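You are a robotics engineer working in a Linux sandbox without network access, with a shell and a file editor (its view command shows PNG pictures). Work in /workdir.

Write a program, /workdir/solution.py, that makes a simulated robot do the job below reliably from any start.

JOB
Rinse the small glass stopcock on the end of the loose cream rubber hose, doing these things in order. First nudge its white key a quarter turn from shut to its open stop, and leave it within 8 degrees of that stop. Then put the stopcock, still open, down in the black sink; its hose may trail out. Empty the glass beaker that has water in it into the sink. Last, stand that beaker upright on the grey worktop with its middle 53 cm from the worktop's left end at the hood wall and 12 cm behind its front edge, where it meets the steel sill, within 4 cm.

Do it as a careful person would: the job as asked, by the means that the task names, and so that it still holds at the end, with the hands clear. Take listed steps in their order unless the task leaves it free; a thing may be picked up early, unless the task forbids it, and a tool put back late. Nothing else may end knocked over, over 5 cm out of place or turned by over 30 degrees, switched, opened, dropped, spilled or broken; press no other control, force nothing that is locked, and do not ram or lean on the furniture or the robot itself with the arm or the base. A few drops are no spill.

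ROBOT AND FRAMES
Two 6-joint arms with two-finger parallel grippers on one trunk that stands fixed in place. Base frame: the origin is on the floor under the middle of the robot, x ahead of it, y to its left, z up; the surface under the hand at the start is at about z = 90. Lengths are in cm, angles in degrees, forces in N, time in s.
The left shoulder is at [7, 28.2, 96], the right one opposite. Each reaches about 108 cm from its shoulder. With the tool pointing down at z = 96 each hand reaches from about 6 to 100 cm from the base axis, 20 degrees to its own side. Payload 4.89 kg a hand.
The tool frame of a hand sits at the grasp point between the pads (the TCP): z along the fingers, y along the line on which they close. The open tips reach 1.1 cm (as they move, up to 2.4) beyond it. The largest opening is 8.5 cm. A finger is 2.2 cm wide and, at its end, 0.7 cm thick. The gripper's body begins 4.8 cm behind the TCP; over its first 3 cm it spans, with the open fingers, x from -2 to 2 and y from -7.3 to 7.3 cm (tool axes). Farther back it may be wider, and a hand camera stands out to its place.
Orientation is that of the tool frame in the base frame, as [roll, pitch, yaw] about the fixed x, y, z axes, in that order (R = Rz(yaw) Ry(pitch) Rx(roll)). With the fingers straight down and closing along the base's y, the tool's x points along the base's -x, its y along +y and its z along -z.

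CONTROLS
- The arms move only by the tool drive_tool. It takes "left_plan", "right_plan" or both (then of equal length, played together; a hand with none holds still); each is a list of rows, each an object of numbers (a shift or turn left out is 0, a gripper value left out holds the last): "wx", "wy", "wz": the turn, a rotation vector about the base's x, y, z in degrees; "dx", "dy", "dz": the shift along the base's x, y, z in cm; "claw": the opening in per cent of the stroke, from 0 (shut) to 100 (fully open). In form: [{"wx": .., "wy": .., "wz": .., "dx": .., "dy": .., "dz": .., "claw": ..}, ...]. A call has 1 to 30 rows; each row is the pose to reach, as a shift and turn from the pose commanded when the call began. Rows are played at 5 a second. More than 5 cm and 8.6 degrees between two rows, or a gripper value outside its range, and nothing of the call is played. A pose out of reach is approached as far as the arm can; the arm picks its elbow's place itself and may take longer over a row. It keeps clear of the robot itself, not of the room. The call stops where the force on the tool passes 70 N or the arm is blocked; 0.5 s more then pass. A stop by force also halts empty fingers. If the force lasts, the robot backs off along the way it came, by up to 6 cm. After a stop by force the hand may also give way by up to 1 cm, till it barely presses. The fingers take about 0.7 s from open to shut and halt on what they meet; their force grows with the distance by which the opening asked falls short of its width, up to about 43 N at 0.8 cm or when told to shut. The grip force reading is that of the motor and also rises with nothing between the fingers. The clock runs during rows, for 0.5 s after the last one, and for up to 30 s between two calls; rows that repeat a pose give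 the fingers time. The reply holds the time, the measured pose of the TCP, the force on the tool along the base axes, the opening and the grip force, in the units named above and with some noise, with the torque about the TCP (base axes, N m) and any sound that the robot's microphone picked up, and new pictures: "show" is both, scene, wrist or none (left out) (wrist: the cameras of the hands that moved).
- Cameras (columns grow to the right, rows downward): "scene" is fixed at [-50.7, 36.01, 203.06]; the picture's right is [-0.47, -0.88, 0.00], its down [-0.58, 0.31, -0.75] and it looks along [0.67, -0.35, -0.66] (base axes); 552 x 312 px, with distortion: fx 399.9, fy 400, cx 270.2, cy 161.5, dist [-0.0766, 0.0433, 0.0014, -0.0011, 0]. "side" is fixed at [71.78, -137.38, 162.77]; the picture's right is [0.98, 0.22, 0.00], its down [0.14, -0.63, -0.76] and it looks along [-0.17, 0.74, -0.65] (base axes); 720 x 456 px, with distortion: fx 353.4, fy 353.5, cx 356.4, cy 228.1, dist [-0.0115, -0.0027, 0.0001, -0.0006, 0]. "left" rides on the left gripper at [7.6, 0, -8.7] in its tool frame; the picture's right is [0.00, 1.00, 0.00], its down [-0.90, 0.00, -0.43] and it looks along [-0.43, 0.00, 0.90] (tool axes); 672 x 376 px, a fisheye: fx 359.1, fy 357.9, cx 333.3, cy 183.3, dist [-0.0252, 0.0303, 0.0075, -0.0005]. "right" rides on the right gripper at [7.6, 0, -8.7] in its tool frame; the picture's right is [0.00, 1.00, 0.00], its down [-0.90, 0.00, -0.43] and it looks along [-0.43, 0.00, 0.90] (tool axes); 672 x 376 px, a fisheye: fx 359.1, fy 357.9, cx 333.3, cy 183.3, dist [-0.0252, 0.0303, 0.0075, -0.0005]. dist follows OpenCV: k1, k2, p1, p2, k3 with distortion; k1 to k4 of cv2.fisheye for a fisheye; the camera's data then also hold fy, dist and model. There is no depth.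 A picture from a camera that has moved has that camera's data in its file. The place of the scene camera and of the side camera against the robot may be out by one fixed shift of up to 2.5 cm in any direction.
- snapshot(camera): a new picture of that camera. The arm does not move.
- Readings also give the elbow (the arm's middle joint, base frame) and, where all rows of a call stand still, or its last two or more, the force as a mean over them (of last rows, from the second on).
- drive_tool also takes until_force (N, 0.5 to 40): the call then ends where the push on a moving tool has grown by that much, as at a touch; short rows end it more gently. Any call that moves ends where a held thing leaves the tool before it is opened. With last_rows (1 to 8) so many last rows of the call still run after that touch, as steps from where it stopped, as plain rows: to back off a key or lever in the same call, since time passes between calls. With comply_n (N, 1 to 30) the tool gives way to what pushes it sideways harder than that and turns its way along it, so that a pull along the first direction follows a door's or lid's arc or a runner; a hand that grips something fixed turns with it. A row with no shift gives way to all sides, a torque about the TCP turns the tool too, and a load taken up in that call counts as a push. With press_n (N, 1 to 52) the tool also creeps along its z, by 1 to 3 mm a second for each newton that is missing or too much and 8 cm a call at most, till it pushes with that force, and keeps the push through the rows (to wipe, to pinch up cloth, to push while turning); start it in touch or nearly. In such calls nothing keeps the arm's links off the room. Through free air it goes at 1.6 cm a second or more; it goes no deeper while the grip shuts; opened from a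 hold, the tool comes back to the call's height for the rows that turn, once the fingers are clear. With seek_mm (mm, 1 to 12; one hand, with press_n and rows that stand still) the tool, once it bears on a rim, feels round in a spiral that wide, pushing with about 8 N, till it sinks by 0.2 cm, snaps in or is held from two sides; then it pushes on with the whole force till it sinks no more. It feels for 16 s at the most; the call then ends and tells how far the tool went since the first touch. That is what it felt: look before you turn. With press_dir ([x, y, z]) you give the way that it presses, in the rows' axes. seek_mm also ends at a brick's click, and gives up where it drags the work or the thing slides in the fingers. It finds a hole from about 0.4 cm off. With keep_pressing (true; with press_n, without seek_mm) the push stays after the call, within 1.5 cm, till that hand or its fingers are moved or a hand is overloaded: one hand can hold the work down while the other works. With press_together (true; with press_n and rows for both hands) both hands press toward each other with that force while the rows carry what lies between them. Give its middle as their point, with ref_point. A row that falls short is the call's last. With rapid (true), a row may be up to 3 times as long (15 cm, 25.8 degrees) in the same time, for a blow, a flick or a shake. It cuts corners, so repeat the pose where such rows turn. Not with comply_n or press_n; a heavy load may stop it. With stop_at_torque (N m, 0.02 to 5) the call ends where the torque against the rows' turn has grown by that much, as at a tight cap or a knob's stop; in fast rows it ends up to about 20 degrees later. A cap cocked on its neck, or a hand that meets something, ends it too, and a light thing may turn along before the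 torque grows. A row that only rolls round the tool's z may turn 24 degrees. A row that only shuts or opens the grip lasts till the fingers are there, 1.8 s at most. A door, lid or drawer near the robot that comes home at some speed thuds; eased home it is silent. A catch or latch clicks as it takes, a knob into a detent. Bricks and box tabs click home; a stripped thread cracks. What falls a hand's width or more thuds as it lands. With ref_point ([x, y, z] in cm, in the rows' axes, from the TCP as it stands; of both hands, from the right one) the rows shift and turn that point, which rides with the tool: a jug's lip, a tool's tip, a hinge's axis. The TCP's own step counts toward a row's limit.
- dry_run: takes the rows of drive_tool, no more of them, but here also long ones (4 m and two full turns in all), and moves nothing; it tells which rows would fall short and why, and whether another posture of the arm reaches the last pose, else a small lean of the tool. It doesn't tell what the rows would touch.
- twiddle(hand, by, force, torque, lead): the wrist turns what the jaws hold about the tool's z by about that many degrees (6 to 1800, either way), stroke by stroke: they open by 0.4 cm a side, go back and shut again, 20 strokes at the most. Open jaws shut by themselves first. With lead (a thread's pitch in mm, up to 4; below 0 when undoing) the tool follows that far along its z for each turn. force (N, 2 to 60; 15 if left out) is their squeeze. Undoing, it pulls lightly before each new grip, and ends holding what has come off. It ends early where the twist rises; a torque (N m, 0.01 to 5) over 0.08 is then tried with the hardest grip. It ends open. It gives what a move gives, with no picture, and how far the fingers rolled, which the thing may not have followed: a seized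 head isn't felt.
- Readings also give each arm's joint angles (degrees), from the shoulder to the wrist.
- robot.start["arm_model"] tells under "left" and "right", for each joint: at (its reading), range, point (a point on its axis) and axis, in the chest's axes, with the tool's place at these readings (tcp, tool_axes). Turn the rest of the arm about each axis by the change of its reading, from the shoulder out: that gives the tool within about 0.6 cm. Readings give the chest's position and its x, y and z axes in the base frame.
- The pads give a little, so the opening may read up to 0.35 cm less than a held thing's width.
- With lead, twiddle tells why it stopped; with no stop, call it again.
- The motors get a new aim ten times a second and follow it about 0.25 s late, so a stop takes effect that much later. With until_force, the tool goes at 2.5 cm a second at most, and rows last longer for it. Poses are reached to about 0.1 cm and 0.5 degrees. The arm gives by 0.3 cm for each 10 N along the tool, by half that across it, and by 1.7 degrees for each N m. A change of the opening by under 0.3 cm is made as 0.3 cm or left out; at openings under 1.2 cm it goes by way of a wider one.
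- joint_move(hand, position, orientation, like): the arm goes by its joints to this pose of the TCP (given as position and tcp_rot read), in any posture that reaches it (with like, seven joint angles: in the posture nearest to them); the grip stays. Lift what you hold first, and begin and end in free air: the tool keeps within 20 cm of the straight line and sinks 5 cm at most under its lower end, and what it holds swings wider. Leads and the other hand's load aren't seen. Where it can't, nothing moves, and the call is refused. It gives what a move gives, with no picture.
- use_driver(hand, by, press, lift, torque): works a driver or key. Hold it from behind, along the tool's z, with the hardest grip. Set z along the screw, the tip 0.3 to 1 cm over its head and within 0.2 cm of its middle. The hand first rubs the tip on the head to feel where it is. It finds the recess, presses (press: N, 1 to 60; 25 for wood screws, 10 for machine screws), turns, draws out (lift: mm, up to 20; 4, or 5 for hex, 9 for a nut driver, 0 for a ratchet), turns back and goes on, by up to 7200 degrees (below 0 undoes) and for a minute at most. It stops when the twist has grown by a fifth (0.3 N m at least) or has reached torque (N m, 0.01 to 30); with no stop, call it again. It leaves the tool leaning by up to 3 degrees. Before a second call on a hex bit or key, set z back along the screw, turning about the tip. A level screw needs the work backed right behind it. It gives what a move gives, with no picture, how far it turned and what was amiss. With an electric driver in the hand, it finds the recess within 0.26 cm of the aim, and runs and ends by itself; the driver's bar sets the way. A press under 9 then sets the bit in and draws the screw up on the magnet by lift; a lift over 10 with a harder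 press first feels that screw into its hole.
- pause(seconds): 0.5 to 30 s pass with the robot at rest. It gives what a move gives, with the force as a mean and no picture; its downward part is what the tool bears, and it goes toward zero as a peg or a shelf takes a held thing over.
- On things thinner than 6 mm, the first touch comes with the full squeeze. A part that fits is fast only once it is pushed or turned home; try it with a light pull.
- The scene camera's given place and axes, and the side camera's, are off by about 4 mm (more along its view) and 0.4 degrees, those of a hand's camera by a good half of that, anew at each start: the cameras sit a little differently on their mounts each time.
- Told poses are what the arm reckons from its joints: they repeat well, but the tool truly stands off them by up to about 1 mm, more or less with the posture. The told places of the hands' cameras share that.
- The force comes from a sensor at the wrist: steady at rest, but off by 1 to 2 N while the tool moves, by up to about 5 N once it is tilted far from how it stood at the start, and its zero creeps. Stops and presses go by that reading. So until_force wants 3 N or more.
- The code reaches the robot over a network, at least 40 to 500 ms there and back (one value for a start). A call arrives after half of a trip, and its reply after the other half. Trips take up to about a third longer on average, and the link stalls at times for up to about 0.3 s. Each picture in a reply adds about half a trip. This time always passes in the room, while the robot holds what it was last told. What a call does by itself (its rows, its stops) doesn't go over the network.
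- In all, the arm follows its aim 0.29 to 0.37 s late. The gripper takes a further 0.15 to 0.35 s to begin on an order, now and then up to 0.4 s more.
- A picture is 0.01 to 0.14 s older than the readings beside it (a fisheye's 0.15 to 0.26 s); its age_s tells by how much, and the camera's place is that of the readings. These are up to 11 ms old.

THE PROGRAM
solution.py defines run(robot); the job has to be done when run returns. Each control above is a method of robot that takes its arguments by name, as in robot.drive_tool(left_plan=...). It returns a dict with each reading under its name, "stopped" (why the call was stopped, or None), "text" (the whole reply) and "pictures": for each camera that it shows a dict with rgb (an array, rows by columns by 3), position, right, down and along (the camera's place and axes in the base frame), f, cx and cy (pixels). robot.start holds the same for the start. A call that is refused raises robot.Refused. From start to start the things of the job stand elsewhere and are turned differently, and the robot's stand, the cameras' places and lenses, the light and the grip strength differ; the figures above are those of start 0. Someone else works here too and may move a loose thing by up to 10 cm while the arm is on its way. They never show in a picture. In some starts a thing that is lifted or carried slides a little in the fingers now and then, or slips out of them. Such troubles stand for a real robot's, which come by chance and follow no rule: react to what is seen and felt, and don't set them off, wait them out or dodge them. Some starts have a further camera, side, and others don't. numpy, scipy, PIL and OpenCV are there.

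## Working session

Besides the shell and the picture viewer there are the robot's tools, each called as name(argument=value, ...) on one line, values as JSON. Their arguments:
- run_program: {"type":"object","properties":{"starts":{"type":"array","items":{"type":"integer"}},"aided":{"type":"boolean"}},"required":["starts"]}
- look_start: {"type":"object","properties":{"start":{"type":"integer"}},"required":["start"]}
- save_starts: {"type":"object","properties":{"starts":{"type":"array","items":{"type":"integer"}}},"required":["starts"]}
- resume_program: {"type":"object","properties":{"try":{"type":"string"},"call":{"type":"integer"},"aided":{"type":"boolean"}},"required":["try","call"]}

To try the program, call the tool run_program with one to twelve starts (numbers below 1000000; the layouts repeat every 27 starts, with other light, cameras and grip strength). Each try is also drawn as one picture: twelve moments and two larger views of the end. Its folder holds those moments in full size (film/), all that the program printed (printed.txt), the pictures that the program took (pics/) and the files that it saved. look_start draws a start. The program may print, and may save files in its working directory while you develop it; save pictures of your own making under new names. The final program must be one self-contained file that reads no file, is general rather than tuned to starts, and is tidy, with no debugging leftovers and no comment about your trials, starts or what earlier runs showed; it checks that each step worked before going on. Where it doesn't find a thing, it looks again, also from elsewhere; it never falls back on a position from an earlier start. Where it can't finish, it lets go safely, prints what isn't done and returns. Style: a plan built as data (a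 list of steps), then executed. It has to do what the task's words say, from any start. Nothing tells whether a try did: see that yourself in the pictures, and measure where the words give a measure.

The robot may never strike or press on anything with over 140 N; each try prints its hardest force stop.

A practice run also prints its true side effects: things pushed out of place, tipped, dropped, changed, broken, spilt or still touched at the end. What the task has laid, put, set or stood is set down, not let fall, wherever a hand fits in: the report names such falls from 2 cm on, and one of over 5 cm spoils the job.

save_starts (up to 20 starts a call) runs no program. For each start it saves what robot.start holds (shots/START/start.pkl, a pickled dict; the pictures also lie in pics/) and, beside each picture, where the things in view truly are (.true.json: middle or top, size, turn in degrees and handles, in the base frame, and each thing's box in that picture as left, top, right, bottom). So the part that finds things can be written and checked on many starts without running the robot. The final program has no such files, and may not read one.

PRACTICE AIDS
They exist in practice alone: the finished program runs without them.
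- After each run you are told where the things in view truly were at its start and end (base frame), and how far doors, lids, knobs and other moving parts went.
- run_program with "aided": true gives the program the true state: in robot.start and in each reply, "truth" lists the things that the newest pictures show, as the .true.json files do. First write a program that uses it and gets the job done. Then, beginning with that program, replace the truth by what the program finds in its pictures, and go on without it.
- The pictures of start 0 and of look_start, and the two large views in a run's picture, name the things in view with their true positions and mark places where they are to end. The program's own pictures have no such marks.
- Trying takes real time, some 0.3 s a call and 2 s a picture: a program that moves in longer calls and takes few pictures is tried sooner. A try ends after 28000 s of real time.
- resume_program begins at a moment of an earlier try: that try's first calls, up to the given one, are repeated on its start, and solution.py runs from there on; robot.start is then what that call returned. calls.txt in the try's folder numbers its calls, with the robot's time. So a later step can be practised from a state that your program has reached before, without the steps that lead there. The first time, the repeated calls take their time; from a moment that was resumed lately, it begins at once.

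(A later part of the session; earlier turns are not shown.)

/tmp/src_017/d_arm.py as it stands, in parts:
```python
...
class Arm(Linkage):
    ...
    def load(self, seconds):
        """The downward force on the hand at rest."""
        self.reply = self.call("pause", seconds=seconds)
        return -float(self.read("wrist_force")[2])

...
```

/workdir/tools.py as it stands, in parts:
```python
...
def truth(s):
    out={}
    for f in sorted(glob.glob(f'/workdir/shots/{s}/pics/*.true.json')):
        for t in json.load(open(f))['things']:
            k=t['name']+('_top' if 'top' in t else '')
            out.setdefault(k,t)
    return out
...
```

```bash
cd /workdir; cat src/a_geom.py src/b_model.py src/c_cam.py
```

```text
"""Open a glass stopcock, lay it in the sink, empty the beaker over it and stand the beaker at its place.

Lengths are in cm and angles in degrees, in the robot's base frame.
"""
import collections
import itertools
import math

import cv2
import numpy as np
from scipy import ndimage, optimize, spatial
from scipy.spatial.transform import Rotation, Slerp

X, Y, Z = np.eye(3)

# The task's measures.
TOP = 90.0
GOAL_FROM_WALL, GOAL_FROM_EDGE = 53.0, 12.0

# The shapes of the things.
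SINK_RIM, SINK_OPENING, SINK_DEPTH = (28.0, 22.0), (26.0, 20.0), 14.3
COLLAR_Z, COLLAR_RADIUS, KEY_TO_COLLAR = TOP + 1.1, 0.8, 6.6
KEY_TOP, KEY_DEPTH, KEY_HALF_LENGTH, KEY_HALF_WIDTH = TOP + 3.8, 0.7, 1.2, 0.25
HOSE_RADIUS = 0.6
BEAKER_RADIUS, RIM_RADIUS, BEAKER_HEIGHT = 3.85, 4.2, 11.1

# The gripper.
STROKE, TIP, OPEN_TIP, FINGER_HALF_WIDTH, FINGER_THICKNESS = 8.5, 2.4, 1.1, 1.1, 0.7

# How things are held.
COLLAR_OPENING, HOSE_CLEAR = 3.4, 44
GRIP_Z, CARRYING_Z, POURING_YAW = TOP + 5.8, TOP + 14.5, 35.0


class Trouble(Exception):
    """A step did not work."""


# ---------------------------------------------------------------- geometry

def vec(*values):
    return np.array(values, float)


def norm(v):
    return float(np.linalg.norm(v))


def unit(v):
    return np.asarray(v, float) / norm(v)


def level(v, z=0.0):
    return vec(v[0], v[1], z)


def heading(angle):
    return vec(math.cos(math.radians(angle)), math.sin(math.radians(angle)), 0)


def headings(angles):
    return np.array([heading(angle) for angle in angles])


def bearing(v):
    return math.degrees(math.atan2(v[1], v[0]))


def wrap(angle, period=360.0):
    return (angle + period / 2) % period - period / 2


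def turn(axis, angle):
    return cv2.Rodrigues(unit(axis) * math.radians(angle))[0]


def turn_vector(rot):
    return Rotation.from_matrix(rot).as_rotvec(degrees=True)


def tool(yaw, pitch=0.0, lean=0.0, reverse=False):
    """Fingers down, then swung by pitch toward yaw and by lean toward its left.

    The camera is on the side that faces away from yaw, or with reverse on the other side.
    """
    down = np.diag([1.0, -1.0, -1.0] if reverse else [-1.0, 1.0, -1.0])
    return turn(Z, yaw) @ turn(X, lean) @ turn(Y, -pitch) @ down


def beads(start, end, radius):
    """Spheres (x, y, z, radius) that fill a rod."""
    count = max(1, math.ceil(norm(np.subtract(end, start)) / (0.8 * radius)))
    return np.column_stack([np.linspace(start, end, count + 1), np.full(count + 1, radius)])


def gap_between(a, b):
    return float((spatial.distance.cdist(a[:, :3], b[:, :3]) - a[:, None, 3] - b[None, :, 3]).min())


# ---------------------------------------------------------------- the arms and the room

def hand_shape(opening):
    """The gripper behind its fingertips, with its camera, as spheres in the tool frame."""
    parts = [beads((0, 0, -10.5), (0, 0, -26), 4.0), beads((0, -2, -7.5), (0, 2, -7.5), 2.2),
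             beads((-3.8, 0, -10), (-3.8, 0, -11), 2.3), beads((4, 0, -12), (8.2, 0, -10.1), 1.2),
             beads((8.2, -0.5, -10.1), (8.2, 0.5, -10.1), 2.0)]
    for side, x in itertools.product((-1, 1), (-0.9, 0.9)):
        joint = (x, side * (opening / 2 + 1.9), -2.2 - 0.15 * opening)
        knuckle = (x, side * (5.4 + 0.12 * opening), -6.6 - 0.25 * opening)
        parts += [beads((x / 2, side * (opening / 2 + 0.6), -1), (x / 2, side * (opening / 2 + 0.6), -2), 0.75),
                  beads(joint, knuckle, 1.0)]
    return np.vstack(parts)


def tip_reach(opening):
    return TIP - (TIP - OPEN_TIP) * (opening / STROKE) ** 2


def finger_shape(opening):
    """What the fingers hide from the hand's camera, as spheres in the tool frame."""
    end, parts = tip_reach(opening), []
    for side, x in itertools.product((-1, 1), (-0.7, 0.7)):
        y = side * (opening / 2 + 0.45)
        parts += [beads((x, y, end - 0.3), (x, y, end - 4), 0.8), beads((x, y + side, end - 2.5), (x, y + side, end - 6), 1.3)]
    return np.vstack(parts)


class Linkage:
    """Where the links of one arm stand for a pose of its tool."""

    def __init__(self, model, chest):
        point = np.array(model["point"]) + chest
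        across = np.array(model["axis"][1])
        self.base = point[0]
        self.offset = (point[6] - point[0]) @ across
        self.side = -np.sign(self.offset)
        self.upper = norm(np.cross(point[3] - point[1], across))
        self.fore = norm(np.cross(point[4] - point[3], across))
        finger = np.array(model["tool_axes"][2])
        self.link = norm(np.cross(point[6] - point[5], finger))
        self.hand = (np.array(model["tcp"]) + chest - point[5]) @ finger

    def wrist(self, position, finger, flipped):
        """The wrist's centre, the arm plane's forward and left axes, and the axis of the last link."""
        centre = position - self.hand * finger
        out = level(centre - self.base)
        ahead = heading(bearing(out) - math.degrees(math.asin(np.clip(self.offset / norm(out), -1, 1))))
        left = vec(-ahead[1], ahead[0], 0)
        return centre, ahead, left, unit(np.cross(finger, left)) * (-1 if flipped else 1)

    def roll(self, position, rot, flipped=False):
        """The last joint's angle about the fingers."""
        last = self.wrist(position, rot[:, 2], flipped)[3]
        return math.degrees(math.atan2(last @ rot[:, 1], -last @ rot[:, 0]))

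    def oriented(self, position, finger, roll, flipped=False):
        x = turn(finger, roll) @ -self.wrist(position, finger, flipped)[3]
        return np.column_stack([x, np.cross(finger, x), finger])

    def reaches(self, position, rot, flipped=False, margin=2.5):
        """Whether the joints allow the pose, with a margin."""
        centre, _, left, last = self.wrist(position, rot[:, 2], flipped)
        span = norm(centre - self.link * last - self.offset * left - self.base)
        return (20 + margin < span < self.upper + self.fore - margin and abs(rot[:, 2] @ left) < 0.94
                and abs(self.roll(position, rot, flipped)) < 174 - 2 * margin)

    def highest(self, position, rot, most):
        """The highest point over a position that the hand reaches, up to a height over the worktop."""
        heights = [z for z in range(most, 8, -1) if self.reaches(level(position, TOP + z), rot, margin=1.5)]
        return level(position, TOP + max(heights, default=8))

    def shape(self, position, rot, hand, flipped=False):
        """Spheres that fill the arm and the hand."""
        centre, ahead, left, last = self.wrist(position, rot[:, 2], flipped)
        outward, corner = self.side * left, centre - self.link * last
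        wrist = corner - self.offset * left
        span = min(norm(wrist - self.base), self.upper + self.fore - 0.01)
        rise = math.atan2(wrist[2] - self.base[2], (wrist - self.base) @ ahead)
        rise += math.acos(min(1, (span ** 2 + self.upper ** 2 - self.fore ** 2) / (2 * span * self.upper)))
        elbow = self.base + self.upper * (math.cos(rise) * ahead + math.sin(rise) * Z)
        return np.vstack([
            np.column_stack([position + hand[:, :3] @ rot.T, hand[:, 3]]),
            beads(corner - last, centre, 4.0), beads(wrist + 1.3 * outward, corner, 4.0),
            beads(elbow, wrist, 4.0), beads(elbow - 2 * outward, elbow - 14 * outward, 5.6),
            beads(self.base - 13.8 * outward, elbow - 13.8 * outward, 5.2), np.r_[self.base - 15.8 * outward, 7.0]])


class Hood:
    """The hood's fixed parts, placed by the sink's middle and heading and by the worktop's two edges."""

    def __init__(self, sink, yaw, to_edge, to_wall):
        self.sink, self.yaw, self.to_edge, self.to_wall = level(sink), yaw, to_edge, to_wall
        self.axes = turn(Z, yaw)
        self.goal = self.at(GOAL_FROM_EDGE - to_edge, to_wall - GOAL_FROM_WALL, TOP)
        tap = [self.at(3, 0, TOP + 26), self.at(3.5, 0, TOP + 34), self.at(19, 0, TOP + 34), self.at(19, 0, TOP)]
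        self.tap = np.vstack([beads(a, b, 1.2) for a, b in zip(tap, tap[1:])])

    def at(self, back, left, z):
        return self.sink + self.axes @ vec(back, left, z)

    def local(self, points):
        return (np.asarray(points)[..., :3] - self.sink) @ self.axes

    def from_opening(self, points):
        """How far points lie outside the sink's opening, seen from above; within it, below zero."""
        return (abs(self.local(points)[..., :2]) - np.divide(SINK_OPENING, 2)).max(axis=-1)

    def clearance(self, spheres, beaker=None):
        """The gap from spheres to the hood and the row of things at its back, or half of that to the beaker."""
        (back, left, z), radius = self.local(spheres).T, spheres[:, 3]

        def outside(*distances):
            distances = np.array(distances)
            return np.linalg.norm(np.maximum(distances, 0), axis=0) + np.minimum(distances.max(axis=0), 0)

        front = -self.to_edge - 10
        gaps = [outside(z - TOP, front - back, -self.from_opening(spheres)),
                outside(self.to_wall - left, front - back),
                outside(TOP + 82 - z, back - front - 6),
                outside(z - TOP - 11, 0.5 - back, left + SINK_RIM[1] / 2),
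                outside(z - TOP - 10, -4 - back, left + 70)]
        least = min(float((np.array(gaps) - radius).min()), gap_between(spheres, self.tap))
        if beaker is None:
            return least
        across = np.linalg.norm(spheres[:, :2] - beaker[:2], axis=1)
        return min(least, float((outside(z - TOP - BEAKER_HEIGHT, across - RIM_RADIUS - 0.2) - radius).min()) / 2)


# ---------------------------------------------------------------- pictures

class View:
    """A picture from a hand's fisheye camera. What the robot's spheres hide counts as unseen (NaN)."""

    def __init__(self, picture, shift=0.0, spheres=None):
        self.eye = np.array(picture["position"], float) + shift
        self.axes = np.array([picture["right"], picture["down"], picture["along"]], float)
        self.focal = vec(picture["f"], picture["fy"])
        self.middle = vec(picture["cx"], picture["cy"])
        self.lens = np.r_[picture["dist"][::-1], 1.0]
        rgb = np.asarray(picture["rgb"], np.float32)
        self.hidden = np.zeros(rgb.shape[:2], np.float32)
        if spheres is not None:
            self.hidden[self.covered(spheres)] = np.nan
        self.grey = cv2.GaussianBlur(rgb.mean(axis=2), (0, 0), 0.7)
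        self.light = np.log(self.grey + 30)
        red, green, blue = cv2.GaussianBlur(rgb, (0, 0), 1.3).transpose(2, 0, 1)
        self.warmth = (red - blue) / (red + blue + 40)
        self.cream = self.warmth + 0.15 * np.log(green + 30)
        self.aqua = (green - red) / (green + red + 40)

    def covered(self, spheres):
        rows, columns = self.hidden.shape
        rays = self.ray(lattice(np.arange(2, columns, 4), np.arange(2, rows, 4))).swapaxes(0, 1)
        toward, radius = spheres[:, :3] - self.eye, spheres[:, 3]
        distance = np.linalg.norm(toward, axis=1)
        apart = distance > radius + 4
        covered = (rays @ toward[apart].T > np.sqrt(distance[apart] ** 2 - radius[apart] ** 2)).any(axis=2)
        return cv2.resize(covered.astype(np.uint8), (columns, rows), interpolation=cv2.INTER_NEAREST) > 0

    def pixel(self, points):
        local = (np.asarray(points, float) - self.eye) @ self.axes.T
        off_axis = np.hypot(local[..., 0], local[..., 1]) + 1e-9
        angle = np.minimum(np.arctan2(off_axis, local[..., 2]), 1.5)
        scale = angle * np.polyval(self.lens, angle ** 2) / off_axis
        return self.middle + self.focal * local[..., :2] * scale[..., None]

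    def ray(self, pixels):
        flat = (np.asarray(pixels, float) - self.middle) / self.focal
        angle = bent = np.linalg.norm(flat, axis=-1, keepdims=True) + 1e-9
        for _ in range(8):
            angle = bent / np.polyval(self.lens, angle ** 2)
        return np.concatenate([flat / bent * np.sin(angle), np.cos(angle)], axis=-1) @ self.axes

    def values(self, image, points):
        return sample(image + self.hidden, self.pixel(points))

    def share_seen(self, points):
        return float(np.isfinite(self.values(self.grey, points)).mean())

    def edges(self, blur):
        """Each pixel's edge strength (0 to 1) and doubled direction, as a complex number."""
        down, right = np.gradient(np.log(cv2.GaussianBlur(self.grey, (0, 0), 0.5) + 30))
        slope = right + 1j * down
        field = -slope ** 2 / (abs(slope) ** 2 + max(0.012, 3 * np.median(abs(slope))) ** 2)
        return ndimage.gaussian_filter(field, blur)

    def along_edges(self, edges, points, tangents):
        """How well the picture's edges follow the tangents at the points."""
        pixels = self.pixel(points)
        way = (self.pixel(points + 0.1 * tangents) - pixels) @ np.array([1, 1j])
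        return (sample(edges + self.hidden, pixels) * np.exp(-2j * np.angle(way))).real


def lattice(*axes):
    """All combinations of the values, as an array of points; a single value adds no dimension."""
    return np.squeeze(np.stack(np.meshgrid(*axes, indexing="ij"), axis=-1)).astype(float)


def around(half, step):
    return np.arange(-round(half / step), round(half / step) + 1) * step


def sample(image, pixels):
    return ndimage.map_coordinates(image, [pixels[..., 1], pixels[..., 0]], order=1, cval=np.nan)


def mean_seen(values, axis=-1, least=0.0):
    """The mean of what is seen; with less than the share least in sight, the rest counts as zero."""
    seen = np.isfinite(values)
    return np.where(seen, values, 0).sum(axis) / np.maximum(seen.sum(axis), least * values.shape[axis] + 1e-9)


def peak(scores):
    return np.unravel_index(np.argmax(scores), scores.shape)


def climb(score, start, steps):
    """The nearby values with the highest score."""
    simplex = np.vstack([start, start + np.diag(steps)])
    return optimize.minimize(lambda values: -score(values), start, method="Nelder-Mead",
                             options={"initial_simplex": simplex, "xatol": 0.01, "fatol": 1e-4}).x


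def camera_shift(picture, position, rot):
    """How far the camera sits off its told place, in the tool frame, and the share of the open pads' outline that agrees."""
    view = View(picture)
    points, outward = [], []
    for side in (-1, 1):
        y = side * STROKE / 2
        for start, end, way in (((-1.1, y, -0.5), (-1.1, y, 0.7), -side * Y), ((-0.7, y, OPEN_TIP), (0.6, y, OPEN_TIP), -side * Y),
                                ((0.92, y + 0.1 * side, OPEN_TIP), (0.92, y + 0.5 * side, OPEN_TIP), X)):
            points.append(np.linspace(start, end, 8))
            outward.append(np.tile(way, (8, 1)))
    points, outward = np.vstack(points), np.vstack(outward)

    def steps(shift, width):
        inner, outer = (view.values(view.grey, position + (points - shift + side * outward) @ rot.T) for side in (-width, width))
        return np.nan_to_num(outer - inner)

    shifts = lattice(*[around(0.8, 0.08)] * 3).reshape(-1, 1, 3)
    shift = shifts[np.argmax(np.clip(steps(shifts, 0.1), -10, 60).mean(axis=1)), 0]
    shift = climb(lambda s: np.sqrt(np.maximum(steps(s, 0.04), 0) + 1).mean(), shift, (0.04,) * 3)
    return shift, float(np.mean(steps(shift, 0.07) > np.maximum(15, 0.6 * steps(shift, 0.2))))
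```

```bash
cd /workdir; cat src/d_arm.py src/e_plan.py; cat lib.py ed.py reg_sc.py feat.py; ls; ls runs 2>/dev/null | tail
```

```text
# ---------------------------------------------------------------- moving

class Arm(Linkage):
    """One arm: its commanded pose, its readings and its moves."""

    def __init__(self, robot, name):
        super().__init__(robot.start["arm_model"][name], vec(*robot.start["chest position"]))
        self.robot, self.name, self.reply = robot, name, robot.start
        self.flipped = self.read("joint angles")[5] < 0
        self.position, self.rot = self.measured()
        self.camera, self.shut = (np.zeros(3), 0.7), False

    def call(self, control, **arguments):
        try:
            return getattr(self.robot, control)(**arguments)
        except self.robot.Refused as refusal:
            raise Trouble(str(refusal)) from refusal

    def read(self, what):
        return np.array(self.reply[f"{self.name}_{what}"], float)

    def opening(self):
        return float(self.read("opening"))

    def holds(self):
        return self.shut and self.opening() > 0.5

    def measured(self):
        return self.read("position"), Rotation.from_euler("xyz", self.read("tcp_rot"), degrees=True).as_matrix()

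    def spheres(self):
        hand = np.vstack([hand_shape(self.opening()), finger_shape(self.opening())])
        return self.shape(self.position, self.rot, hand, self.flipped)

    def line(self, start, end, step=4.0, swing=7.0):
        """Poses from start to end, eased at both ends; the wrist rolls the way that its joint allows."""
        (p0, r0), (p1, r1) = start, end
        roll0, roll1 = self.roll(p0, r0, self.flipped), self.roll(p1, r1, self.flipped)
        shares = np.linspace(0, 1, 41)
        places = p0 + shares[:, None] * (p1 - p0)
        rots = [self.oriented(p, unit(r0[:, 2] + s * (r1[:, 2] - r0[:, 2])), roll0 + s * (roll1 - roll0), self.flipped)
                for s, p in zip(shares, places)]
        rots = Rotation.from_matrix(rots)
        turns = np.degrees((rots[1:] * rots[:-1].inv()).magnitude())
        effort = np.r_[0, np.cumsum(np.maximum(turns / swing, norm(p1 - p0) / 40 / step) + 1e-6)]
        count = math.ceil(effort[-1]) + (2 if effort[-1] > 2 else 0)
        pace = np.minimum(1, np.minimum(np.arange(1, count + 1), np.arange(count, 0, -1)) / 2.5)
        marks = np.interp(np.cumsum(pace) / pace.sum() * effort[-1], effort, shares)
        return list(zip(p0 + marks[:, None] * (p1 - p0), Slerp(shares, rots)(marks).as_matrix()))

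    def play(self, poses, opening=None, touch=None):
        """Run through poses; with touch (N), stop there and return True. Any other stop is a trouble."""
        options = {"until_force": touch} if touch else {}
        self.shut = self.shut if opening is None else opening == 0
        for first in range(0, len(poses), 22):
            part, rows = poses[first:first + 22], []
            for position, rot in part:
                values = np.r_[position - self.position, turn_vector(rot @ self.rot.T)]
                rows.append(dict(zip(("dx", "dy", "dz", "wx", "wy", "wz"), map(float, values))))
                if opening is not None:
                    rows[-1]["claw"] = min(100.0, 100 * opening / STROKE)
            self.reply = self.call("drive_tool", **{f"{self.name}_plan": rows}, **options)
            self.position, self.rot = part[-1]
            position, rot = self.measured()
            stopped = self.reply["stopped"]
            if stopped or norm(position - self.position) > 1.0 or norm(turn_vector(rot @ self.rot.T)) > 4:
                self.position, self.rot = position, rot
                if touch and stopped and "force" in stopped:
                    return True
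                raise Trouble(stopped or f"the {self.name} hand fell short")
        return False

    def move(self, position, rot=None, step=4.0, swing=7.0, opening=None, touch=None):
        end = (np.asarray(position, float), self.rot if rot is None else rot)
        return self.play(self.line((self.position, self.rot), end, step, swing), opening, touch)

    def grip(self, opening):
        self.play([(self.position, self.rot)], opening)

    def flip(self, position, rot):
        """Go by the joints to a pose with the wrist turned over, so that the camera rides on top of a level hand."""
        self.reply = self.call("joint_move", hand=self.name, position=position.tolist(), like=[45, 0, 0, 110, 20, -90, 0],
                               orientation=Rotation.from_matrix(rot).as_euler("xyz", degrees=True).tolist())
        self.position, self.rot = self.measured()
        self.flipped = self.read("joint angles")[5] < 0
        if self.reply["stopped"] or not self.flipped:
            raise Trouble("the wrist did not turn over")

    def load(self, seconds):
        """The downward force on the hand at rest."""
        self.reply = self.call("pause", seconds=seconds)
        return -float(self.read("wrist_force")[2])

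    def look(self, other):
        """A picture from the hand at rest; open pads in it put the camera's place right."""
        self.reply = self.call("pause", seconds=0.5)
        picture = self.call("snapshot", camera=self.name)["pictures"][self.name]
        if self.opening() > STROKE - 0.05 and self.camera[1] < 0.97:
            self.camera = max(self.camera, camera_shift(picture, *self.measured()), key=lambda fit: fit[1])
        return View(picture, self.rot @ self.camera[0], np.vstack([self.spheres(), other.spheres()]))


# ---------------------------------------------------------------- choosing poses

def collar_grasp(stopcock, pitch, lean, reverse):
    """The tool's pose with its pads round the collar and its lowest corner just over the worktop."""
    rot = tool(stopcock.yaw, pitch, lean, reverse)
    lowest = max(abs(rot[2]) @ (FINGER_HALF_WIDTH, opening / 2 + FINGER_THICKNESS, tip_reach(opening))
                 for opening in (COLLAR_OPENING, 2 * COLLAR_RADIUS))
    return stopcock.collar - 0.2 * stopcock.along + rot[:, 2] * (TOP + 0.15 + lowest - COLLAR_Z) / rot[2, 2], rot


def collar_grasps(arm, hood, stopcock, beaker, pitches):
    """The grasps (pitch, lean, reverse) that the arm reaches and whose pads go past the collar's middle.

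    Each comes with the room that it leaves and the arm's spheres.
    """
    hand = hand_shape(COLLAR_OPENING)
    for pitch, lean, reverse in itertools.product(pitches, (0, 10, -10, 20, -20), (False, True)):
        position, rot = collar_grasp(stopcock, pitch, lean, reverse)
        if abs(pitch) + 3 * abs(lean) <= 75 and arm.reaches(position + 5 * Z, rot):
            spheres = arm.shape(position, rot, hand)
            yield (pitch, lean, reverse), hood.clearance(spheres, beaker), spheres


def grasp_cost(grasp, failed):
    """Upright grasps are the best, and ones like those that have failed the worst."""
    pitch, lean, reverse = grasp
    likeness = [math.exp(-((pitch - other[0]) ** 2 + (lean - other[1]) ** 2) / 300) for other in failed if other[2] == reverse]
    return (pitch / 40) ** 2 + (lean / 22) ** 2 + 2 * sum(likeness)


def nudging_rot(stopcock, quarter, tilt, toward):
    return turn(heading(stopcock.yaw + toward + 90), tilt) @ tool(stopcock.yaw + 35 + 90 * quarter)


def nudging_position(pivot, yaw, rot, angle, radius):
    """Where the tool stands when a corner of its shut fingers lies behind the key's wing at this angle."""
    corners = np.array([(x * FINGER_HALF_WIDTH, y * FINGER_THICKNESS, TIP) for x in (-1, 1) for y in (-1, 1)]) @ rot.T
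    corner = corners[np.argmin(corners @ heading(yaw + 80))] - 0.3 * rot[:, 2]
    wing = yaw + 90 + angle
    return level(pivot, KEY_TOP - 0.3) + radius * heading(wing) + KEY_HALF_WIDTH * heading(wing - 90) - corner


def viewing_position(stopcock, rot):
    """Where the nudging hand stands to see the whole key past its fingers."""
    return level(stopcock.key, KEY_TOP) - rot @ vec(1.8, 0, 6.8)


def nudging_stances(arm, hood, stopcock, beaker):
    """The stances (quarter, tilt, toward) that the arm reaches, each with the room that it leaves and the space that it sweeps."""
    hand = hand_shape(0.0)
    tilts = [(0, 0), *itertools.product((10, 20), range(0, 360, 45)), *itertools.product((30,), (-45, 0, 45))]
    for quarter, (tilt, toward) in itertools.product(range(4), tilts):
        rot = nudging_rot(stopcock, quarter, tilt, toward)
        positions = [viewing_position(stopcock, rot), nudging_position(stopcock.key, stopcock.yaw, rot, 70, 1.0)]
        if all(arm.reaches(position, rot) for position in positions):
            spheres = np.vstack([arm.shape(position, rot, hand) for position in positions])
            yield (quarter, tilt, toward), hood.clearance(spheres, beaker) - 0.4, spheres


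def plan_key_turn(arms, hood, stopcock, beaker, failed_grasps=(), failed_stances=()):
    """The roomiest way for one hand to hold the collar while the other nudges the key.

    Returns the room that it leaves, the holding arm and its grasp, and the nudging arm and its stance.
    """
    def merit(room):
        return 3 * math.log(min(room, 2.0)) if room > 0 else -np.inf

    pairs = []
    for holder, nudger in (arms, arms[::-1]):
        holds = collar_grasps(holder, hood, stopcock, beaker, range(5, 46, 5))
        nudges = nudging_stances(nudger, hood, stopcock, beaker)
        for (grasp, holding_room, holding), (stance, nudging_room, nudging) in itertools.product(holds, nudges):
            cost = grasp_cost(grasp, failed_grasps) + (stance[1] / 18) ** 2 + 2 * failed_stances.count(stance)
            pairs.append((min(holding_room, nudging_room), cost, (holding, nudging), (holder, grasp, nudger, stance)))
    best, plan = -np.inf, (0.0, None, None, None, None)
    for room, cost, shapes, choice in sorted(pairs, key=lambda pair: pair[1]):
        if merit(room) - cost > best:
            room = min(room, gap_between(*shapes) - 1.0)
            if merit(room) - cost > best:
                best, plan = merit(room) - cost, (min(room, 2.0), *choice)
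    return plan


def single_grasps(arm, hood, stopcock, beaker, failed):
    """The grasps of the collar that leave room, each with its merit."""
    return {grasp: min(room, 2.5) - grasp_cost(grasp, failed)
            for grasp, room, _ in collar_grasps(arm, hood, stopcock, beaker, range(-10, 31, 10)) if room > 0.3}


def plan_shift(arms, hood, stopcock, beaker, failed):
    """The left hand's grasp, and a shift that gives both hands room at the stopcock; it rather pulls the hose than pushes it."""
    before = single_grasps(arms[0], hood, stopcock, beaker, failed)
    best, plan = -np.inf, None
    for shift in np.multiply.outer((5, 10), headings(range(0, 360, 45))).reshape(-1, 3):
        moved = stopcock.shifted(shift)
        backs = hood.local([moved.key, moved.collar])[:, 0]
        if backs.min() < 3 - hood.to_edge or backs.max() > -8 or norm(level(moved.key - beaker)) < 8:
            continue
        value = plan_key_turn(arms, hood, moved, beaker)[0] + 0.08 * shift @ stopcock.along - 0.05 * norm(shift)
        after = single_grasps(arms[0], hood, moved, beaker, failed)
        merits = {grasp: min(before[grasp], after[grasp]) for grasp in before if grasp in after}
        if merits and value > best:
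            best, plan = value, (max(merits, key=merits.get), shift)
    if plan is None:
        raise Trouble("there is no room to work on the key")
    return plan


def laying_places(arm, hood, beaker):
    """For each way to hold the tool, the roomiest place for the collar on the sink's floor, with that room."""
    hand, places = hand_shape(COLLAR_OPENING), []
    for yaw, pitch, lean, reverse in itertools.product(range(-60, 61, 15), (0, 10, 20), (0, 10, 20), (False, True)):
        rot, best = tool(hood.yaw + yaw, pitch, lean, reverse), (0.8, None)
        for back, left in itertools.product((0, -2, 2, 3.5), range(-2, 5)):
            place = hood.at(back, left, COLLAR_Z - SINK_DEPTH)
            position = place - 1.7 * rot[:, 2]
            if arm.reaches(position, rot):
                end = place + (KEY_TO_COLLAR + 1.2) * heading(hood.yaw + yaw)
                room = min(hood.clearance(arm.shape(position, rot, hand), beaker), -hood.from_opening(end), 2.5)
                best = max(best, (room, place), key=lambda entry: entry[0])
        if best[1] is not None:
            places.append((*best, rot))
    return places


def plan_laying(hood, stopcock, hose, grasps, places):
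    """The grasp, and the tool's pose in the sink, that lay the stopcock level with its hose trailing to the front left."""
    best, plan = -np.inf, None
    for grasp, merit in grasps.items():
        position, rot = collar_grasp(stopcock, *grasp)
        for room, place, laying_rot in places:
            change = laying_rot @ rot.T
            along, _, up = (change @ turn(Z, stopcock.yaw)).T
            if not -0.35 < along[2] < 0.06 or hood.from_opening(place + (KEY_TO_COLLAR + 1.2) * along) > -1.2:
                continue
            astray = abs(wrap(bearing(along) + bearing(hose[-1]) - hood.yaw - 155))
            value = merit + room - 0.03 * math.degrees(math.acos(min(1, up[2]))) - (astray / 45) ** 2
            if value > best:
                raised = place - KEY_TO_COLLAR * min(along[2], 0) * Z
                best, plan = value, (grasp, raised + change @ (position - stopcock.collar), laying_rot)
    if plan is None:
        raise Trouble("there is no way to lay the stopcock in the sink")
    return plan


def level_hand(yaw):
    """A nearly level hand with its camera on top."""
    return tool(yaw, 80, 0, True)


def turned_over_pose(hood):
    """Where the right hand turns its wrist over and waits."""
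    return hood.at(-18, -68, TOP + 28), level_hand(hood.yaw + 10)


def plan_beaker_grasp(arm, hood, place):
    """The roomiest heading from which a level hand comes at a beaker that stands at this place."""
    def merit(yaw):
        poses = [(level(place, GRIP_Z) - back * heading(yaw), level_hand(yaw)) for back in (0, 12)]
        room = min(hood.clearance(arm.shape(*pose, hand_shape(STROKE), True)) if arm.reaches(*pose, True) else -9 for pose in poses)
        return min(room, 1.5) - 0.01 * abs(yaw - hood.yaw - 50)

    return max(hood.yaw + np.arange(10, 81, 10), key=merit)


def pouring_pose(hood, spot, tilt):
    """The tool's pose with the hand level, the beaker rolled to its left and its lip over the spot."""
    yaw = hood.yaw + POURING_YAW
    rot = turn(-heading(yaw), tilt) @ tool(yaw, 88, 0, True)
    lip = rot @ level_hand(0).T @ vec(0, RIM_RADIUS, TOP + BEAKER_HEIGHT - GRIP_Z)
    return level(spot - lip, CARRYING_Z), rot


def plan_pouring(arm, hood):
    """The spot nearest to the sink's middle that the arm can pour into."""
    for share in np.linspace(0, 1, 8):
        spot = hood.at(-3 - 4 * share, -1.5 - 3.5 * share, TOP)
        if all(arm.reaches(*pouring_pose(hood, spot, tilt), True, margin=1.5) for tilt in range(0, 126, 25)):
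            return spot
    raise Trouble("the sink is out of reach")


import glob as _g
exec(compile(''.join(open(f).read() for f in sorted(_g.glob('/workdir/src/[a-f]_*.py'))),'all','exec'))
from tools import *
import time,types
def start_views(s):
    st=load(s); rb=types.SimpleNamespace(start=st); arms=[Arm(rb,h) for h in ('left','right')]
    sp=np.vstack([a.spheres() for a in arms]); vs=[]
    for a in arms:
        c,a.agree=camera_shift(st["pictures"][a.name],a.position,a.rot); a.shift=c
        v=View(st['pictures'][a.name],0 if c is None else a.rot@c,sp); v.rgb=st['pictures'][a.name]['rgb']; vs.append(v)
    return arms,vs
def true_stopcock(t):
    y=t['glass stopcock']['yaw']; k=level(t['stopcock key']['pivot'],COLLAR_Z)
    return Stopcock(k+KEY_TO_COLLAR*heading(y),k,y+90+t['stopcock key']['now'])
def view_of(q):
    c=q['camera']
    if q['opening']>8.45 and c[1]<.97: c=max(c,camera_shift(q['pic'],q['position'],q['rot']),key=lambda f:f[1])
    v=View(q['pic'],q['rot']@c[0],q['spheres']); v.rgb=q['pic']['rgb']; return v
def shown(v):
    im=np.array(v.rgb).copy(); im[np.isnan(v.hidden),0]=160; return im
def dots(im,v,pts,col=(255,0,0),r=1):
    for p in v.pixel(np.reshape(pts,(-1,3))): cv2.circle(im,(int(round(p[0]*8)),int(round(p[1]*8))),r*8,col,-1,cv2.LINE_AA,3)
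def run_view(path,opening=STROKE):
    j=json.load(open(path+'.json')); j['rgb']=cv2.imread(path+'.png')[:,:,::-1].copy()
    if 'f' not in j: j['f']=j['fx']
    A=np.array([j['right'],j['down'],j['along']]); B=np.array([[0,1,0],[-.9026,0,-.4305],[-.4305,0,.9026]]); rot=A.T@B; pos=vec(*j['position'])-rot@vec(7.6,0,-8.7)
    hand=np.vstack([hand_shape(opening),finger_shape(opening)]); sp=np.column_stack([pos+hand[:,:3]@rot.T,hand[:,3]])
    c=camera_shift(j,pos,rot) if opening==STROKE else (np.zeros(3),0)
    v=View(j,rot@c[0]*(c[1]>.7),sp); v.rgb=j['rgb']; v.pos=pos; v.rot=rot; return v
def sub(f,a,b):
    f='/workdir/'+(f if '.' in f else __import__('glob').glob(f'src/{f}_*.py',root_dir='/workdir')[0])
    s=open(f).read(); assert s.count(a)==1,(f,a,s.count(a)); open(f,'w').write(s.replace(a,b))
def between(f,a,b,new):
    f='/workdir/'+__import__('glob').glob(f'src/{f}_*.py',root_dir='/workdir')[0]
    s=open(f).read(); i=s.index(a); j=s.index(b,i) if b else len(s); open(f,'w').write(s[:i]+new+s[j:])
from lib import *
import os,sys
rows=[]
for run in sorted(glob.glob('runs/0[0-9][0-9]_start*')):
    if int(run[5:8])<int(os.environ.get('FROM',9)): continue
    for f in sorted(glob.glob(run+'/snap_*.pkl')):
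        if not('close_look' in f or 'seek_stopcock' in f): continue
        q=pickle.load(open(f,'rb')); k=q['known']
        if 'stopcock key' not in k or k['glass stopcock']['tilt']>20: continue
        T=true_stopcock(k); v=view_of(q)
        if v.share_seen(np.array([T.key,T.collar,T.collar-2.5*T.along]))<1: continue
        far='seek' in f
        r=find_stopcock(v,Hood(*q['hood']),q['position'] if far else T.key,40 if far else 14,False)
        if r is None: print('MISS',f,q['name'],q['position'].round()); continue
        d=(r.collar-T.collar)@turn(Z,T.yaw); e=(r.key-T.key)@turn(Z,T.yaw)
        rows.append((far,norm(q['position']-T.key),*d[:2],*e[:2],wrap(r.turned-T.turned,180)))
        if not far and rows[-1][1]<25 and(abs(d).max()>.3 or abs(e).max()>.2 or abs(rows[-1][-1])>4): print(f,np.round(rows[-1],2))
r=np.array(rows)
for name,m in(('far',r[:,0]==1),('close',(r[:,0]==0)&(r[:,1]<25)),('other',(r[:,0]==0)&(r[:,1]>=25))):
    if m.any(): print(name,m.sum(),'mean',r[m,2:].mean(0).round(2),'sd',r[m,2:].std(0).round(2),'max',abs(r[m,2:]).max(0).round(2))
from lib import *
import multiprocessing as mp, os
ways=headings(np.arange(0,360,6))
def ridge(v,img,points,ways):
    across=np.cross(ways,Z); m,l,r=(v.values(img,points+s*across) for s in(0,1.1,-1.1)); return m-np.fmax(l,r)
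def follow(v,img,c,yaw,n):
    p=c+1.5*heading(yaw); out=[]
    for _ in range(n):
        yaws=yaw+around(36,4); w=headings(yaws); f=mean_seen(ridge(v,img,p+np.linspace(.7,3,6)[:,None,None]*w,w),axis=0,least=.7)
        if v.share_seen(p[None]+3*heading(yaw))<1: break
        yaw=yaws[np.argmax(f)]; p=p+heading(yaw); out.append(f.max())
    return np.median(out) if out else np.nan
def cands(v,h,guess,reach,T,tag):
    rows=[]
    for c in black_spots(v,guess,reach):
        true=T is not None and norm(c-T.collar)<1.5
        if not true and(not -h.to_edge-4<h.local(c)[0]<2 or h.from_opening(c)<2): continue
        P=c-np.linspace(1.5,2.5,5)[:,None,None]*ways
        cr,wa=(mean_seen(ridge(v,img,P,ways),axis=0,least=.5) for img in(v.cream,v.warmth))
        a=ways[np.argmax(cr)]; k=fit_key(v,c+KEY_TO_COLLAR*a,2.5)
        err=[abs(wrap(6*np.argmax(x)-T.yaw)) if true else -1 for x in(cr,wa,cr+wa)]
        rows.append((tag,true,cr.max(),wa.max(),follow(v,v.cream,c,bearing(-a),10),follow(v,v.warmth,c,bearing(-a),10),k[2],norm(k[0]-c)-6.6,shade(v,c),norm(v.eye-c),*err))
    return rows
def job(a):
    if a[0]=='snap':
        f=a[1]; q=pickle.load(open(f,'rb')); k=q['known']
        if 'stopcock key' not in k or not q['hood']: return []
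        T=true_stopcock(k) if 'check_sink' not in f else None
        if T and k['glass stopcock']['tilt']>20: return []
        if 'close' in f and norm(q['position']-T.key)>25: return []
        return cands(view_of(q),Hood(*q['hood']),q['position'],14 if 'close' in f else 40,T,f[5:])
    f,s=a[1:]; t=truth(s%27); T=true_stopcock(t); v=run_view(f[:-4])
    return cands(v,Hood(vec(*t['cup sink_top']['top']),0,33,15),v.pos,14 if v.pos[2]<110 else 40,T,f[5:])
jobs=[]
for run in sorted(glob.glob('runs/0[0-9][0-9]_start*')):
    n=int(run[5:8]); s=int(run.split('start')[1])
    if 9<=n<15: jobs+=[('snap',f) for f in sorted(glob.glob(run+'/snap_*.pkl')) if 'seek_' in f or 'check_sink' in f or 'close_look' in f]
    elif n>=15: jobs+=[('pic',f,s) for f in sorted(glob.glob(run+'/pics/*.png'))[5:(19 if s==292 else 8)]]
with mp.Pool(os.cpu_count()) as P: rows=sum(P.map(job,jobs),[])
pickle.dump(rows,open('/tmp/feat.pkl','wb')); print(len(jobs),len(rows))
__pycache__
base.py
e1.py
e2.py
e3.py
e4.py
e5.py
ed.py
fault.py
feat.py
lib.py
mk.sh
mock.py
mock_more_moved.txt
pics
reg_bk.py
reg_bk2.py
reg_bk3.py
reg_collar.py
reg_far.py
reg_sc.py
runs
shots
solution.py
src
start0
summ.py
t1.py
t2.py
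tools.py
v
v1.py
016_start305
017_start283
017_start284
017_start287
017_start288
017_start290
017_start291
017_start292
017_start293
017_start316
```

```bash
cd /workdir; nproc; python - <<'E'
import pickle,numpy as np
rows=pickle.load(open('/tmp/feat.pkl','rb'))
print(len(rows))
def merit(r):
    tag,true,cr,wa,f1,f2,con,mis,sh,dist=r[:10]
    return 1.5*min(cr,.13)+.3*min(con,.2)-.2*abs(mis)-.8*sh+.27
T=[r for r in rows if r[1]]; F=[r for r in rows if not r[1]]
print(len(T),len(F))
ok=lambda r: r[2]>.01 and r[6]>.06 and abs(r[7])<.8
print('lowest true')
for r in sorted(T,key=merit)[:22]: print(r[0],ok(r),round(merit(r),3),np.round(r[2:],2))
print('highest false')
for r in sorted([r for r in F if ok(r)],key=merit)[::-1][:22]: print(r[0],round(merit(r),3),np.round(r[2:10],2))
E
```

```text
2
611
343 268
lowest true
011_start118/snap_02_seek_stopcock.pkl False -0.242 [ 8.000e-02  4.000e-02  7.000e-02  2.000e-02  2.000e-02 -2.330e+00
  2.200e-01  4.754e+01  8.000e+00  2.000e+00  2.000e+00]
016_start280/pics/007_right.png False -0.24 [ 9.000e-02  4.000e-02  9.000e-02  4.000e-02  1.000e-02 -2.360e+00
  2.300e-01  4.796e+01  8.000e+00  2.000e+00  2.000e+00]
014_start220/snap_03_seek_beaker.pkl False -0.189 [ 5.000e-02  6.000e-02  3.000e-02  3.000e-02  5.000e-02 -1.890e+00
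  2.200e-01  5.073e+01  8.000e+00  1.400e+01  8.000e+00]
011_start115/snap_02_seek_stopcock.pkl False -0.17 [ 1.100e-01  3.000e-02  1.100e-01  4.000e-02  4.000e-02 -2.100e+00
  2.600e-01  4.772e+01  7.000e+00  7.000e+00  7.000e+00]
013_start184/snap_03_seek_beaker.pkl False -0.072 [6.000e-02 5.000e-02 4.000e-02 3.000e-02 6.000e-02 1.240e+00 2.600e-01
 5.867e+01 2.600e+01 2.000e+00 1.400e+01]
012_start156/snap_03_seek_beaker.pkl False -0.048 [5.000e-02 5.000e-02 5.000e-02 4.000e-02 7.000e-02 9.200e-01 2.800e-01
 5.382e+01 1.900e+01 7.000e+00 1.300e+01]
012_start142/snap_02_seek_stopcock.pkl False -0.014 [ 1.300e-01  7.000e-02  1.300e-01  7.000e-02  3.000e-02 -1.470e+00
  2.400e-01  4.774e+01  7.000e+00  7.000e+00  7.000e+00]
017_start292/pics/042_right.png True -0.01 [ 2.000e-02  3.000e-02  4.000e-02  2.000e-02  1.000e-01 -1.100e-01
  4.000e-01  4.407e+01  3.000e+00  3.000e+00  3.000e+00]
017_start292/pics/034_right.png True -0.004 [ 2.000e-02  3.000e-02  3.000e-02  3.000e-02  1.000e-01 -1.400e-01
  3.800e-01  4.088e+01  9.000e+00  3.000e+00  3.000e+00]
017_start292/pics/014_right.png True 0.01 [ 3.000e-02  3.000e-02  5.000e-02  2.000e-02  1.200e-01 -1.400e-01
  3.900e-01  4.407e+01  9.000e+00  3.000e+00  3.000e+00]
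017_start291/pics/010_left.png False 0.011 [ 4.000e-02  4.000e-02  4.000e-02  4.000e-02  6.000e-02 -3.500e-01
  3.300e-01  5.407e+01  2.500e+01  7.000e+00  1.900e+01]
014_start225/snap_03_seek_beaker.pkl True 0.019 [ 8.000e-02  3.000e-02  7.000e-02  4.000e-02  1.100e-01 -3.900e-01
  4.100e-01  5.981e+01  6.000e+00  1.200e+01  6.000e+00]
017_start292/pics/007_right.png True 0.02 [ 2.000e-02  3.000e-02  3.000e-02  3.000e-02  1.100e-01 -1.400e-01
  3.500e-01  4.097e+01  9.000e+00  3.000e+00  3.000e+00]
013_start181/snap_03_seek_beaker.pkl True 0.038 [ 5.000e-02  2.000e-02  2.000e-02  1.000e-02  1.700e-01 -2.900e-01
  3.800e-01  4.957e+01  1.200e+01  1.200e+01  1.200e+01]
013_start208/snap_03_seek_beaker.pkl True 0.047 [ 5.000e-02  2.000e-02  2.000e-02  0.000e+00  1.600e-01 -2.800e-01
  3.600e-01  5.011e+01  1.200e+01  1.200e+01  1.200e+01]
017_start292/pics/047_left.png True 0.051 [ 3.000e-02  5.000e-02  3.000e-02  5.000e-02  9.000e-02 -7.000e-02
  3.400e-01  5.132e+01  2.100e+01  3.000e+00  9.000e+00]
017_start292/pics/019_left.png True 0.06 [ 3.000e-02  5.000e-02  3.000e-02  5.000e-02  9.000e-02 -7.000e-02
  3.300e-01  5.134e+01  2.100e+01  3.000e+00  9.000e+00]
010_start92/snap_02_seek_stopcock.pkl True 0.074 [ 5.000e-02  3.000e-02  6.000e-02  3.000e-02  1.400e-01 -2.300e-01
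  3.400e-01  4.209e+01  5.000e+00  1.000e+00  1.000e+00]
014_start242/snap_03_seek_beaker.pkl True 0.075 [ 9.000e-02  5.000e-02  7.000e-02  5.000e-02  1.100e-01 -2.600e-01
  3.900e-01  5.829e+01  4.000e+00  1.000e+01  4.000e+00]
010_start100/snap_03_seek_beaker.pkl True 0.076 [ 4.000e-02  2.000e-02  2.000e-02  1.000e-02  2.100e-01 -2.800e-01
  3.200e-01  5.013e+01  1.200e+01  1.200e+01  1.200e+01]
014_start226/snap_02_seek_stopcock.pkl False 0.078 [ 0.11  0.05  0.1   0.05  0.1  -1.12  0.21 47.42  8.    2.    2.  ]
013_start184/snap_09_close_look.pkl True 0.08 [ 0.07  0.06  0.11  0.04  0.32  0.31  0.36 26.1   2.   14.    8.  ]
highest false
015_start270/pics/010_left.png 0.136 [ 0.1   0.06  0.12  0.06  0.15  0.25  0.34 49.27]
014_start225/snap_22_close_look.pkl 0.117 [ 0.16  0.09  0.16  0.07  0.31  0.46  0.39 28.51]
013_start180/snap_03_seek_beaker.pkl 0.11 [ 9.000e-02  5.000e-02  1.100e-01  6.000e-02  1.300e-01 -9.000e-02
  4.000e-01  6.293e+01]
016_start286/pics/007_right.png 0.098 [5.000e-02 2.000e-02 1.100e-01 4.000e-02 2.100e-01 1.000e-01 3.600e-01
 5.475e+01]
013_start162/snap_03_seek_beaker.pkl 0.054 [6.000e-02 5.000e-02       nan       nan 6.000e-02 3.500e-01 3.100e-01
 6.149e+01]
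010_start99/snap_03_seek_beaker.pkl 0.048 [ 7.000e-02  5.000e-02  1.100e-01  6.000e-02  1.500e-01 -2.800e-01
  4.000e-01  6.307e+01]
010_start81/snap_03_seek_beaker.pkl 0.04 [7.000e-02 5.000e-02       nan       nan 8.000e-02 4.500e-01 3.300e-01
 6.154e+01]
017_start288/pics/011_left.png 0.039 [ 8.000e-02  5.000e-02  1.200e-01  7.000e-02  1.200e-01 -3.200e-01
  4.100e-01  6.288e+01]
010_start106/snap_02_seek_stopcock.pkl 0.037 [5.000e-02 1.000e-02 9.000e-02 4.000e-02 1.500e-01 2.500e-01 3.800e-01
 5.319e+01]
016_start305/pics/015_right.png 0.036 [2.000e-02 1.000e-02 0.000e+00 1.000e-02 1.000e-01 1.600e-01 3.300e-01
 3.204e+01]
016_start297/pics/011_left.png 0.034 [6.000e-02 5.000e-02       nan       nan 7.000e-02 5.400e-01 3.000e-01
 6.187e+01]
010_start81/snap_03_seek_beaker.pkl 0.031 [ 1.100e-01  6.000e-02  1.000e-02  3.000e-02  7.000e-02 -6.800e-01
  3.600e-01  4.964e+01]
011_start112/snap_02_seek_stopcock.pkl 0.031 [3.000e-02 2.000e-02 1.100e-01 4.000e-02 2.000e-01 1.200e-01 4.100e-01
 5.397e+01]
010_start96/snap_03_seek_beaker.pkl 0.02 [2.000e-02 1.000e-02 0.000e+00 0.000e+00 3.000e-01 5.000e-01 3.000e-01
 4.848e+01]
015_start274/pics/007_right.png 0.019 [ 3.000e-02  2.000e-02  1.100e-01  5.000e-02  1.800e-01 -1.100e-01
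  4.200e-01  5.458e+01]
011_start116/snap_04_close_look.pkl 0.013 [ 2.000e-02  1.000e-02  0.000e+00  0.000e+00  8.000e-02 -1.100e-01
  3.600e-01  3.219e+01]
010_start106/snap_02_seek_stopcock.pkl 0.008 [4.000e-02 3.000e-02 1.300e-01 6.000e-02 2.300e-01 5.200e-01 3.500e-01
 5.433e+01]
013_start185/snap_03_seek_beaker.pkl -0.019 [ 4.000e-02  3.000e-02  4.000e-02  4.000e-02  2.000e-01 -2.900e-01
  4.400e-01  5.342e+01]
015_start278/pics/016_left.png -0.023 [ 2.000e-02  1.000e-02  1.000e-02  0.000e+00  1.000e-01 -2.000e-02
  4.300e-01  3.231e+01]
014_start225/snap_17_seek_stopcock.pkl -0.046 [ 2.000e-02  2.000e-02  0.000e+00  0.000e+00  4.100e-01 -4.000e-01
  4.100e-01  5.423e+01]
015_start277/pics/007_right.png -0.049 [7.000e-02 1.000e-02 1.300e-01 7.000e-02 1.000e-01 1.300e-01 5.300e-01
 4.408e+01]
012_start151/snap_02_seek_stopcock.pkl -0.053 [6.000e-02 2.000e-02 9.000e-02 3.000e-02 1.300e-01 7.000e-01 3.800e-01
 5.446e+01]
```

```bash
cd /workdir; cat runs/017_start283/printed.txt | head -30; python - <<'E'
from lib import *
t=truth(13)
for k in t:
    if 'stop' in k: print(k,t[k])
E
```

```text
Could not yet nudge the key to its open stop: it does not stand at the stop.
Could not yet nudge the key to its open stop: there is no free way for the left hand.
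Done.
stopcock key {'name': 'stopcock key', 'centre': [54.1, -3.9, 93.0], 'moves': 'turns', 'axis': [0.0, 0.0, 1.0], 'pivot': [54.1, -3.9, 92.2], 'now': 0.0, 'shut_open': [0.0, 90.0], 'box': [35, 192, 50, 203]}
glass stopcock {'name': 'glass stopcock', 'centre': [57.4, -4.5, 91.1], 'size': [9.3, 2.2, 2.2], 'yaw': -11.0, 'tilt': 0, 'foot_top_z': [90.0, 92.2], 'box': [43, 183, 67, 239]}
```

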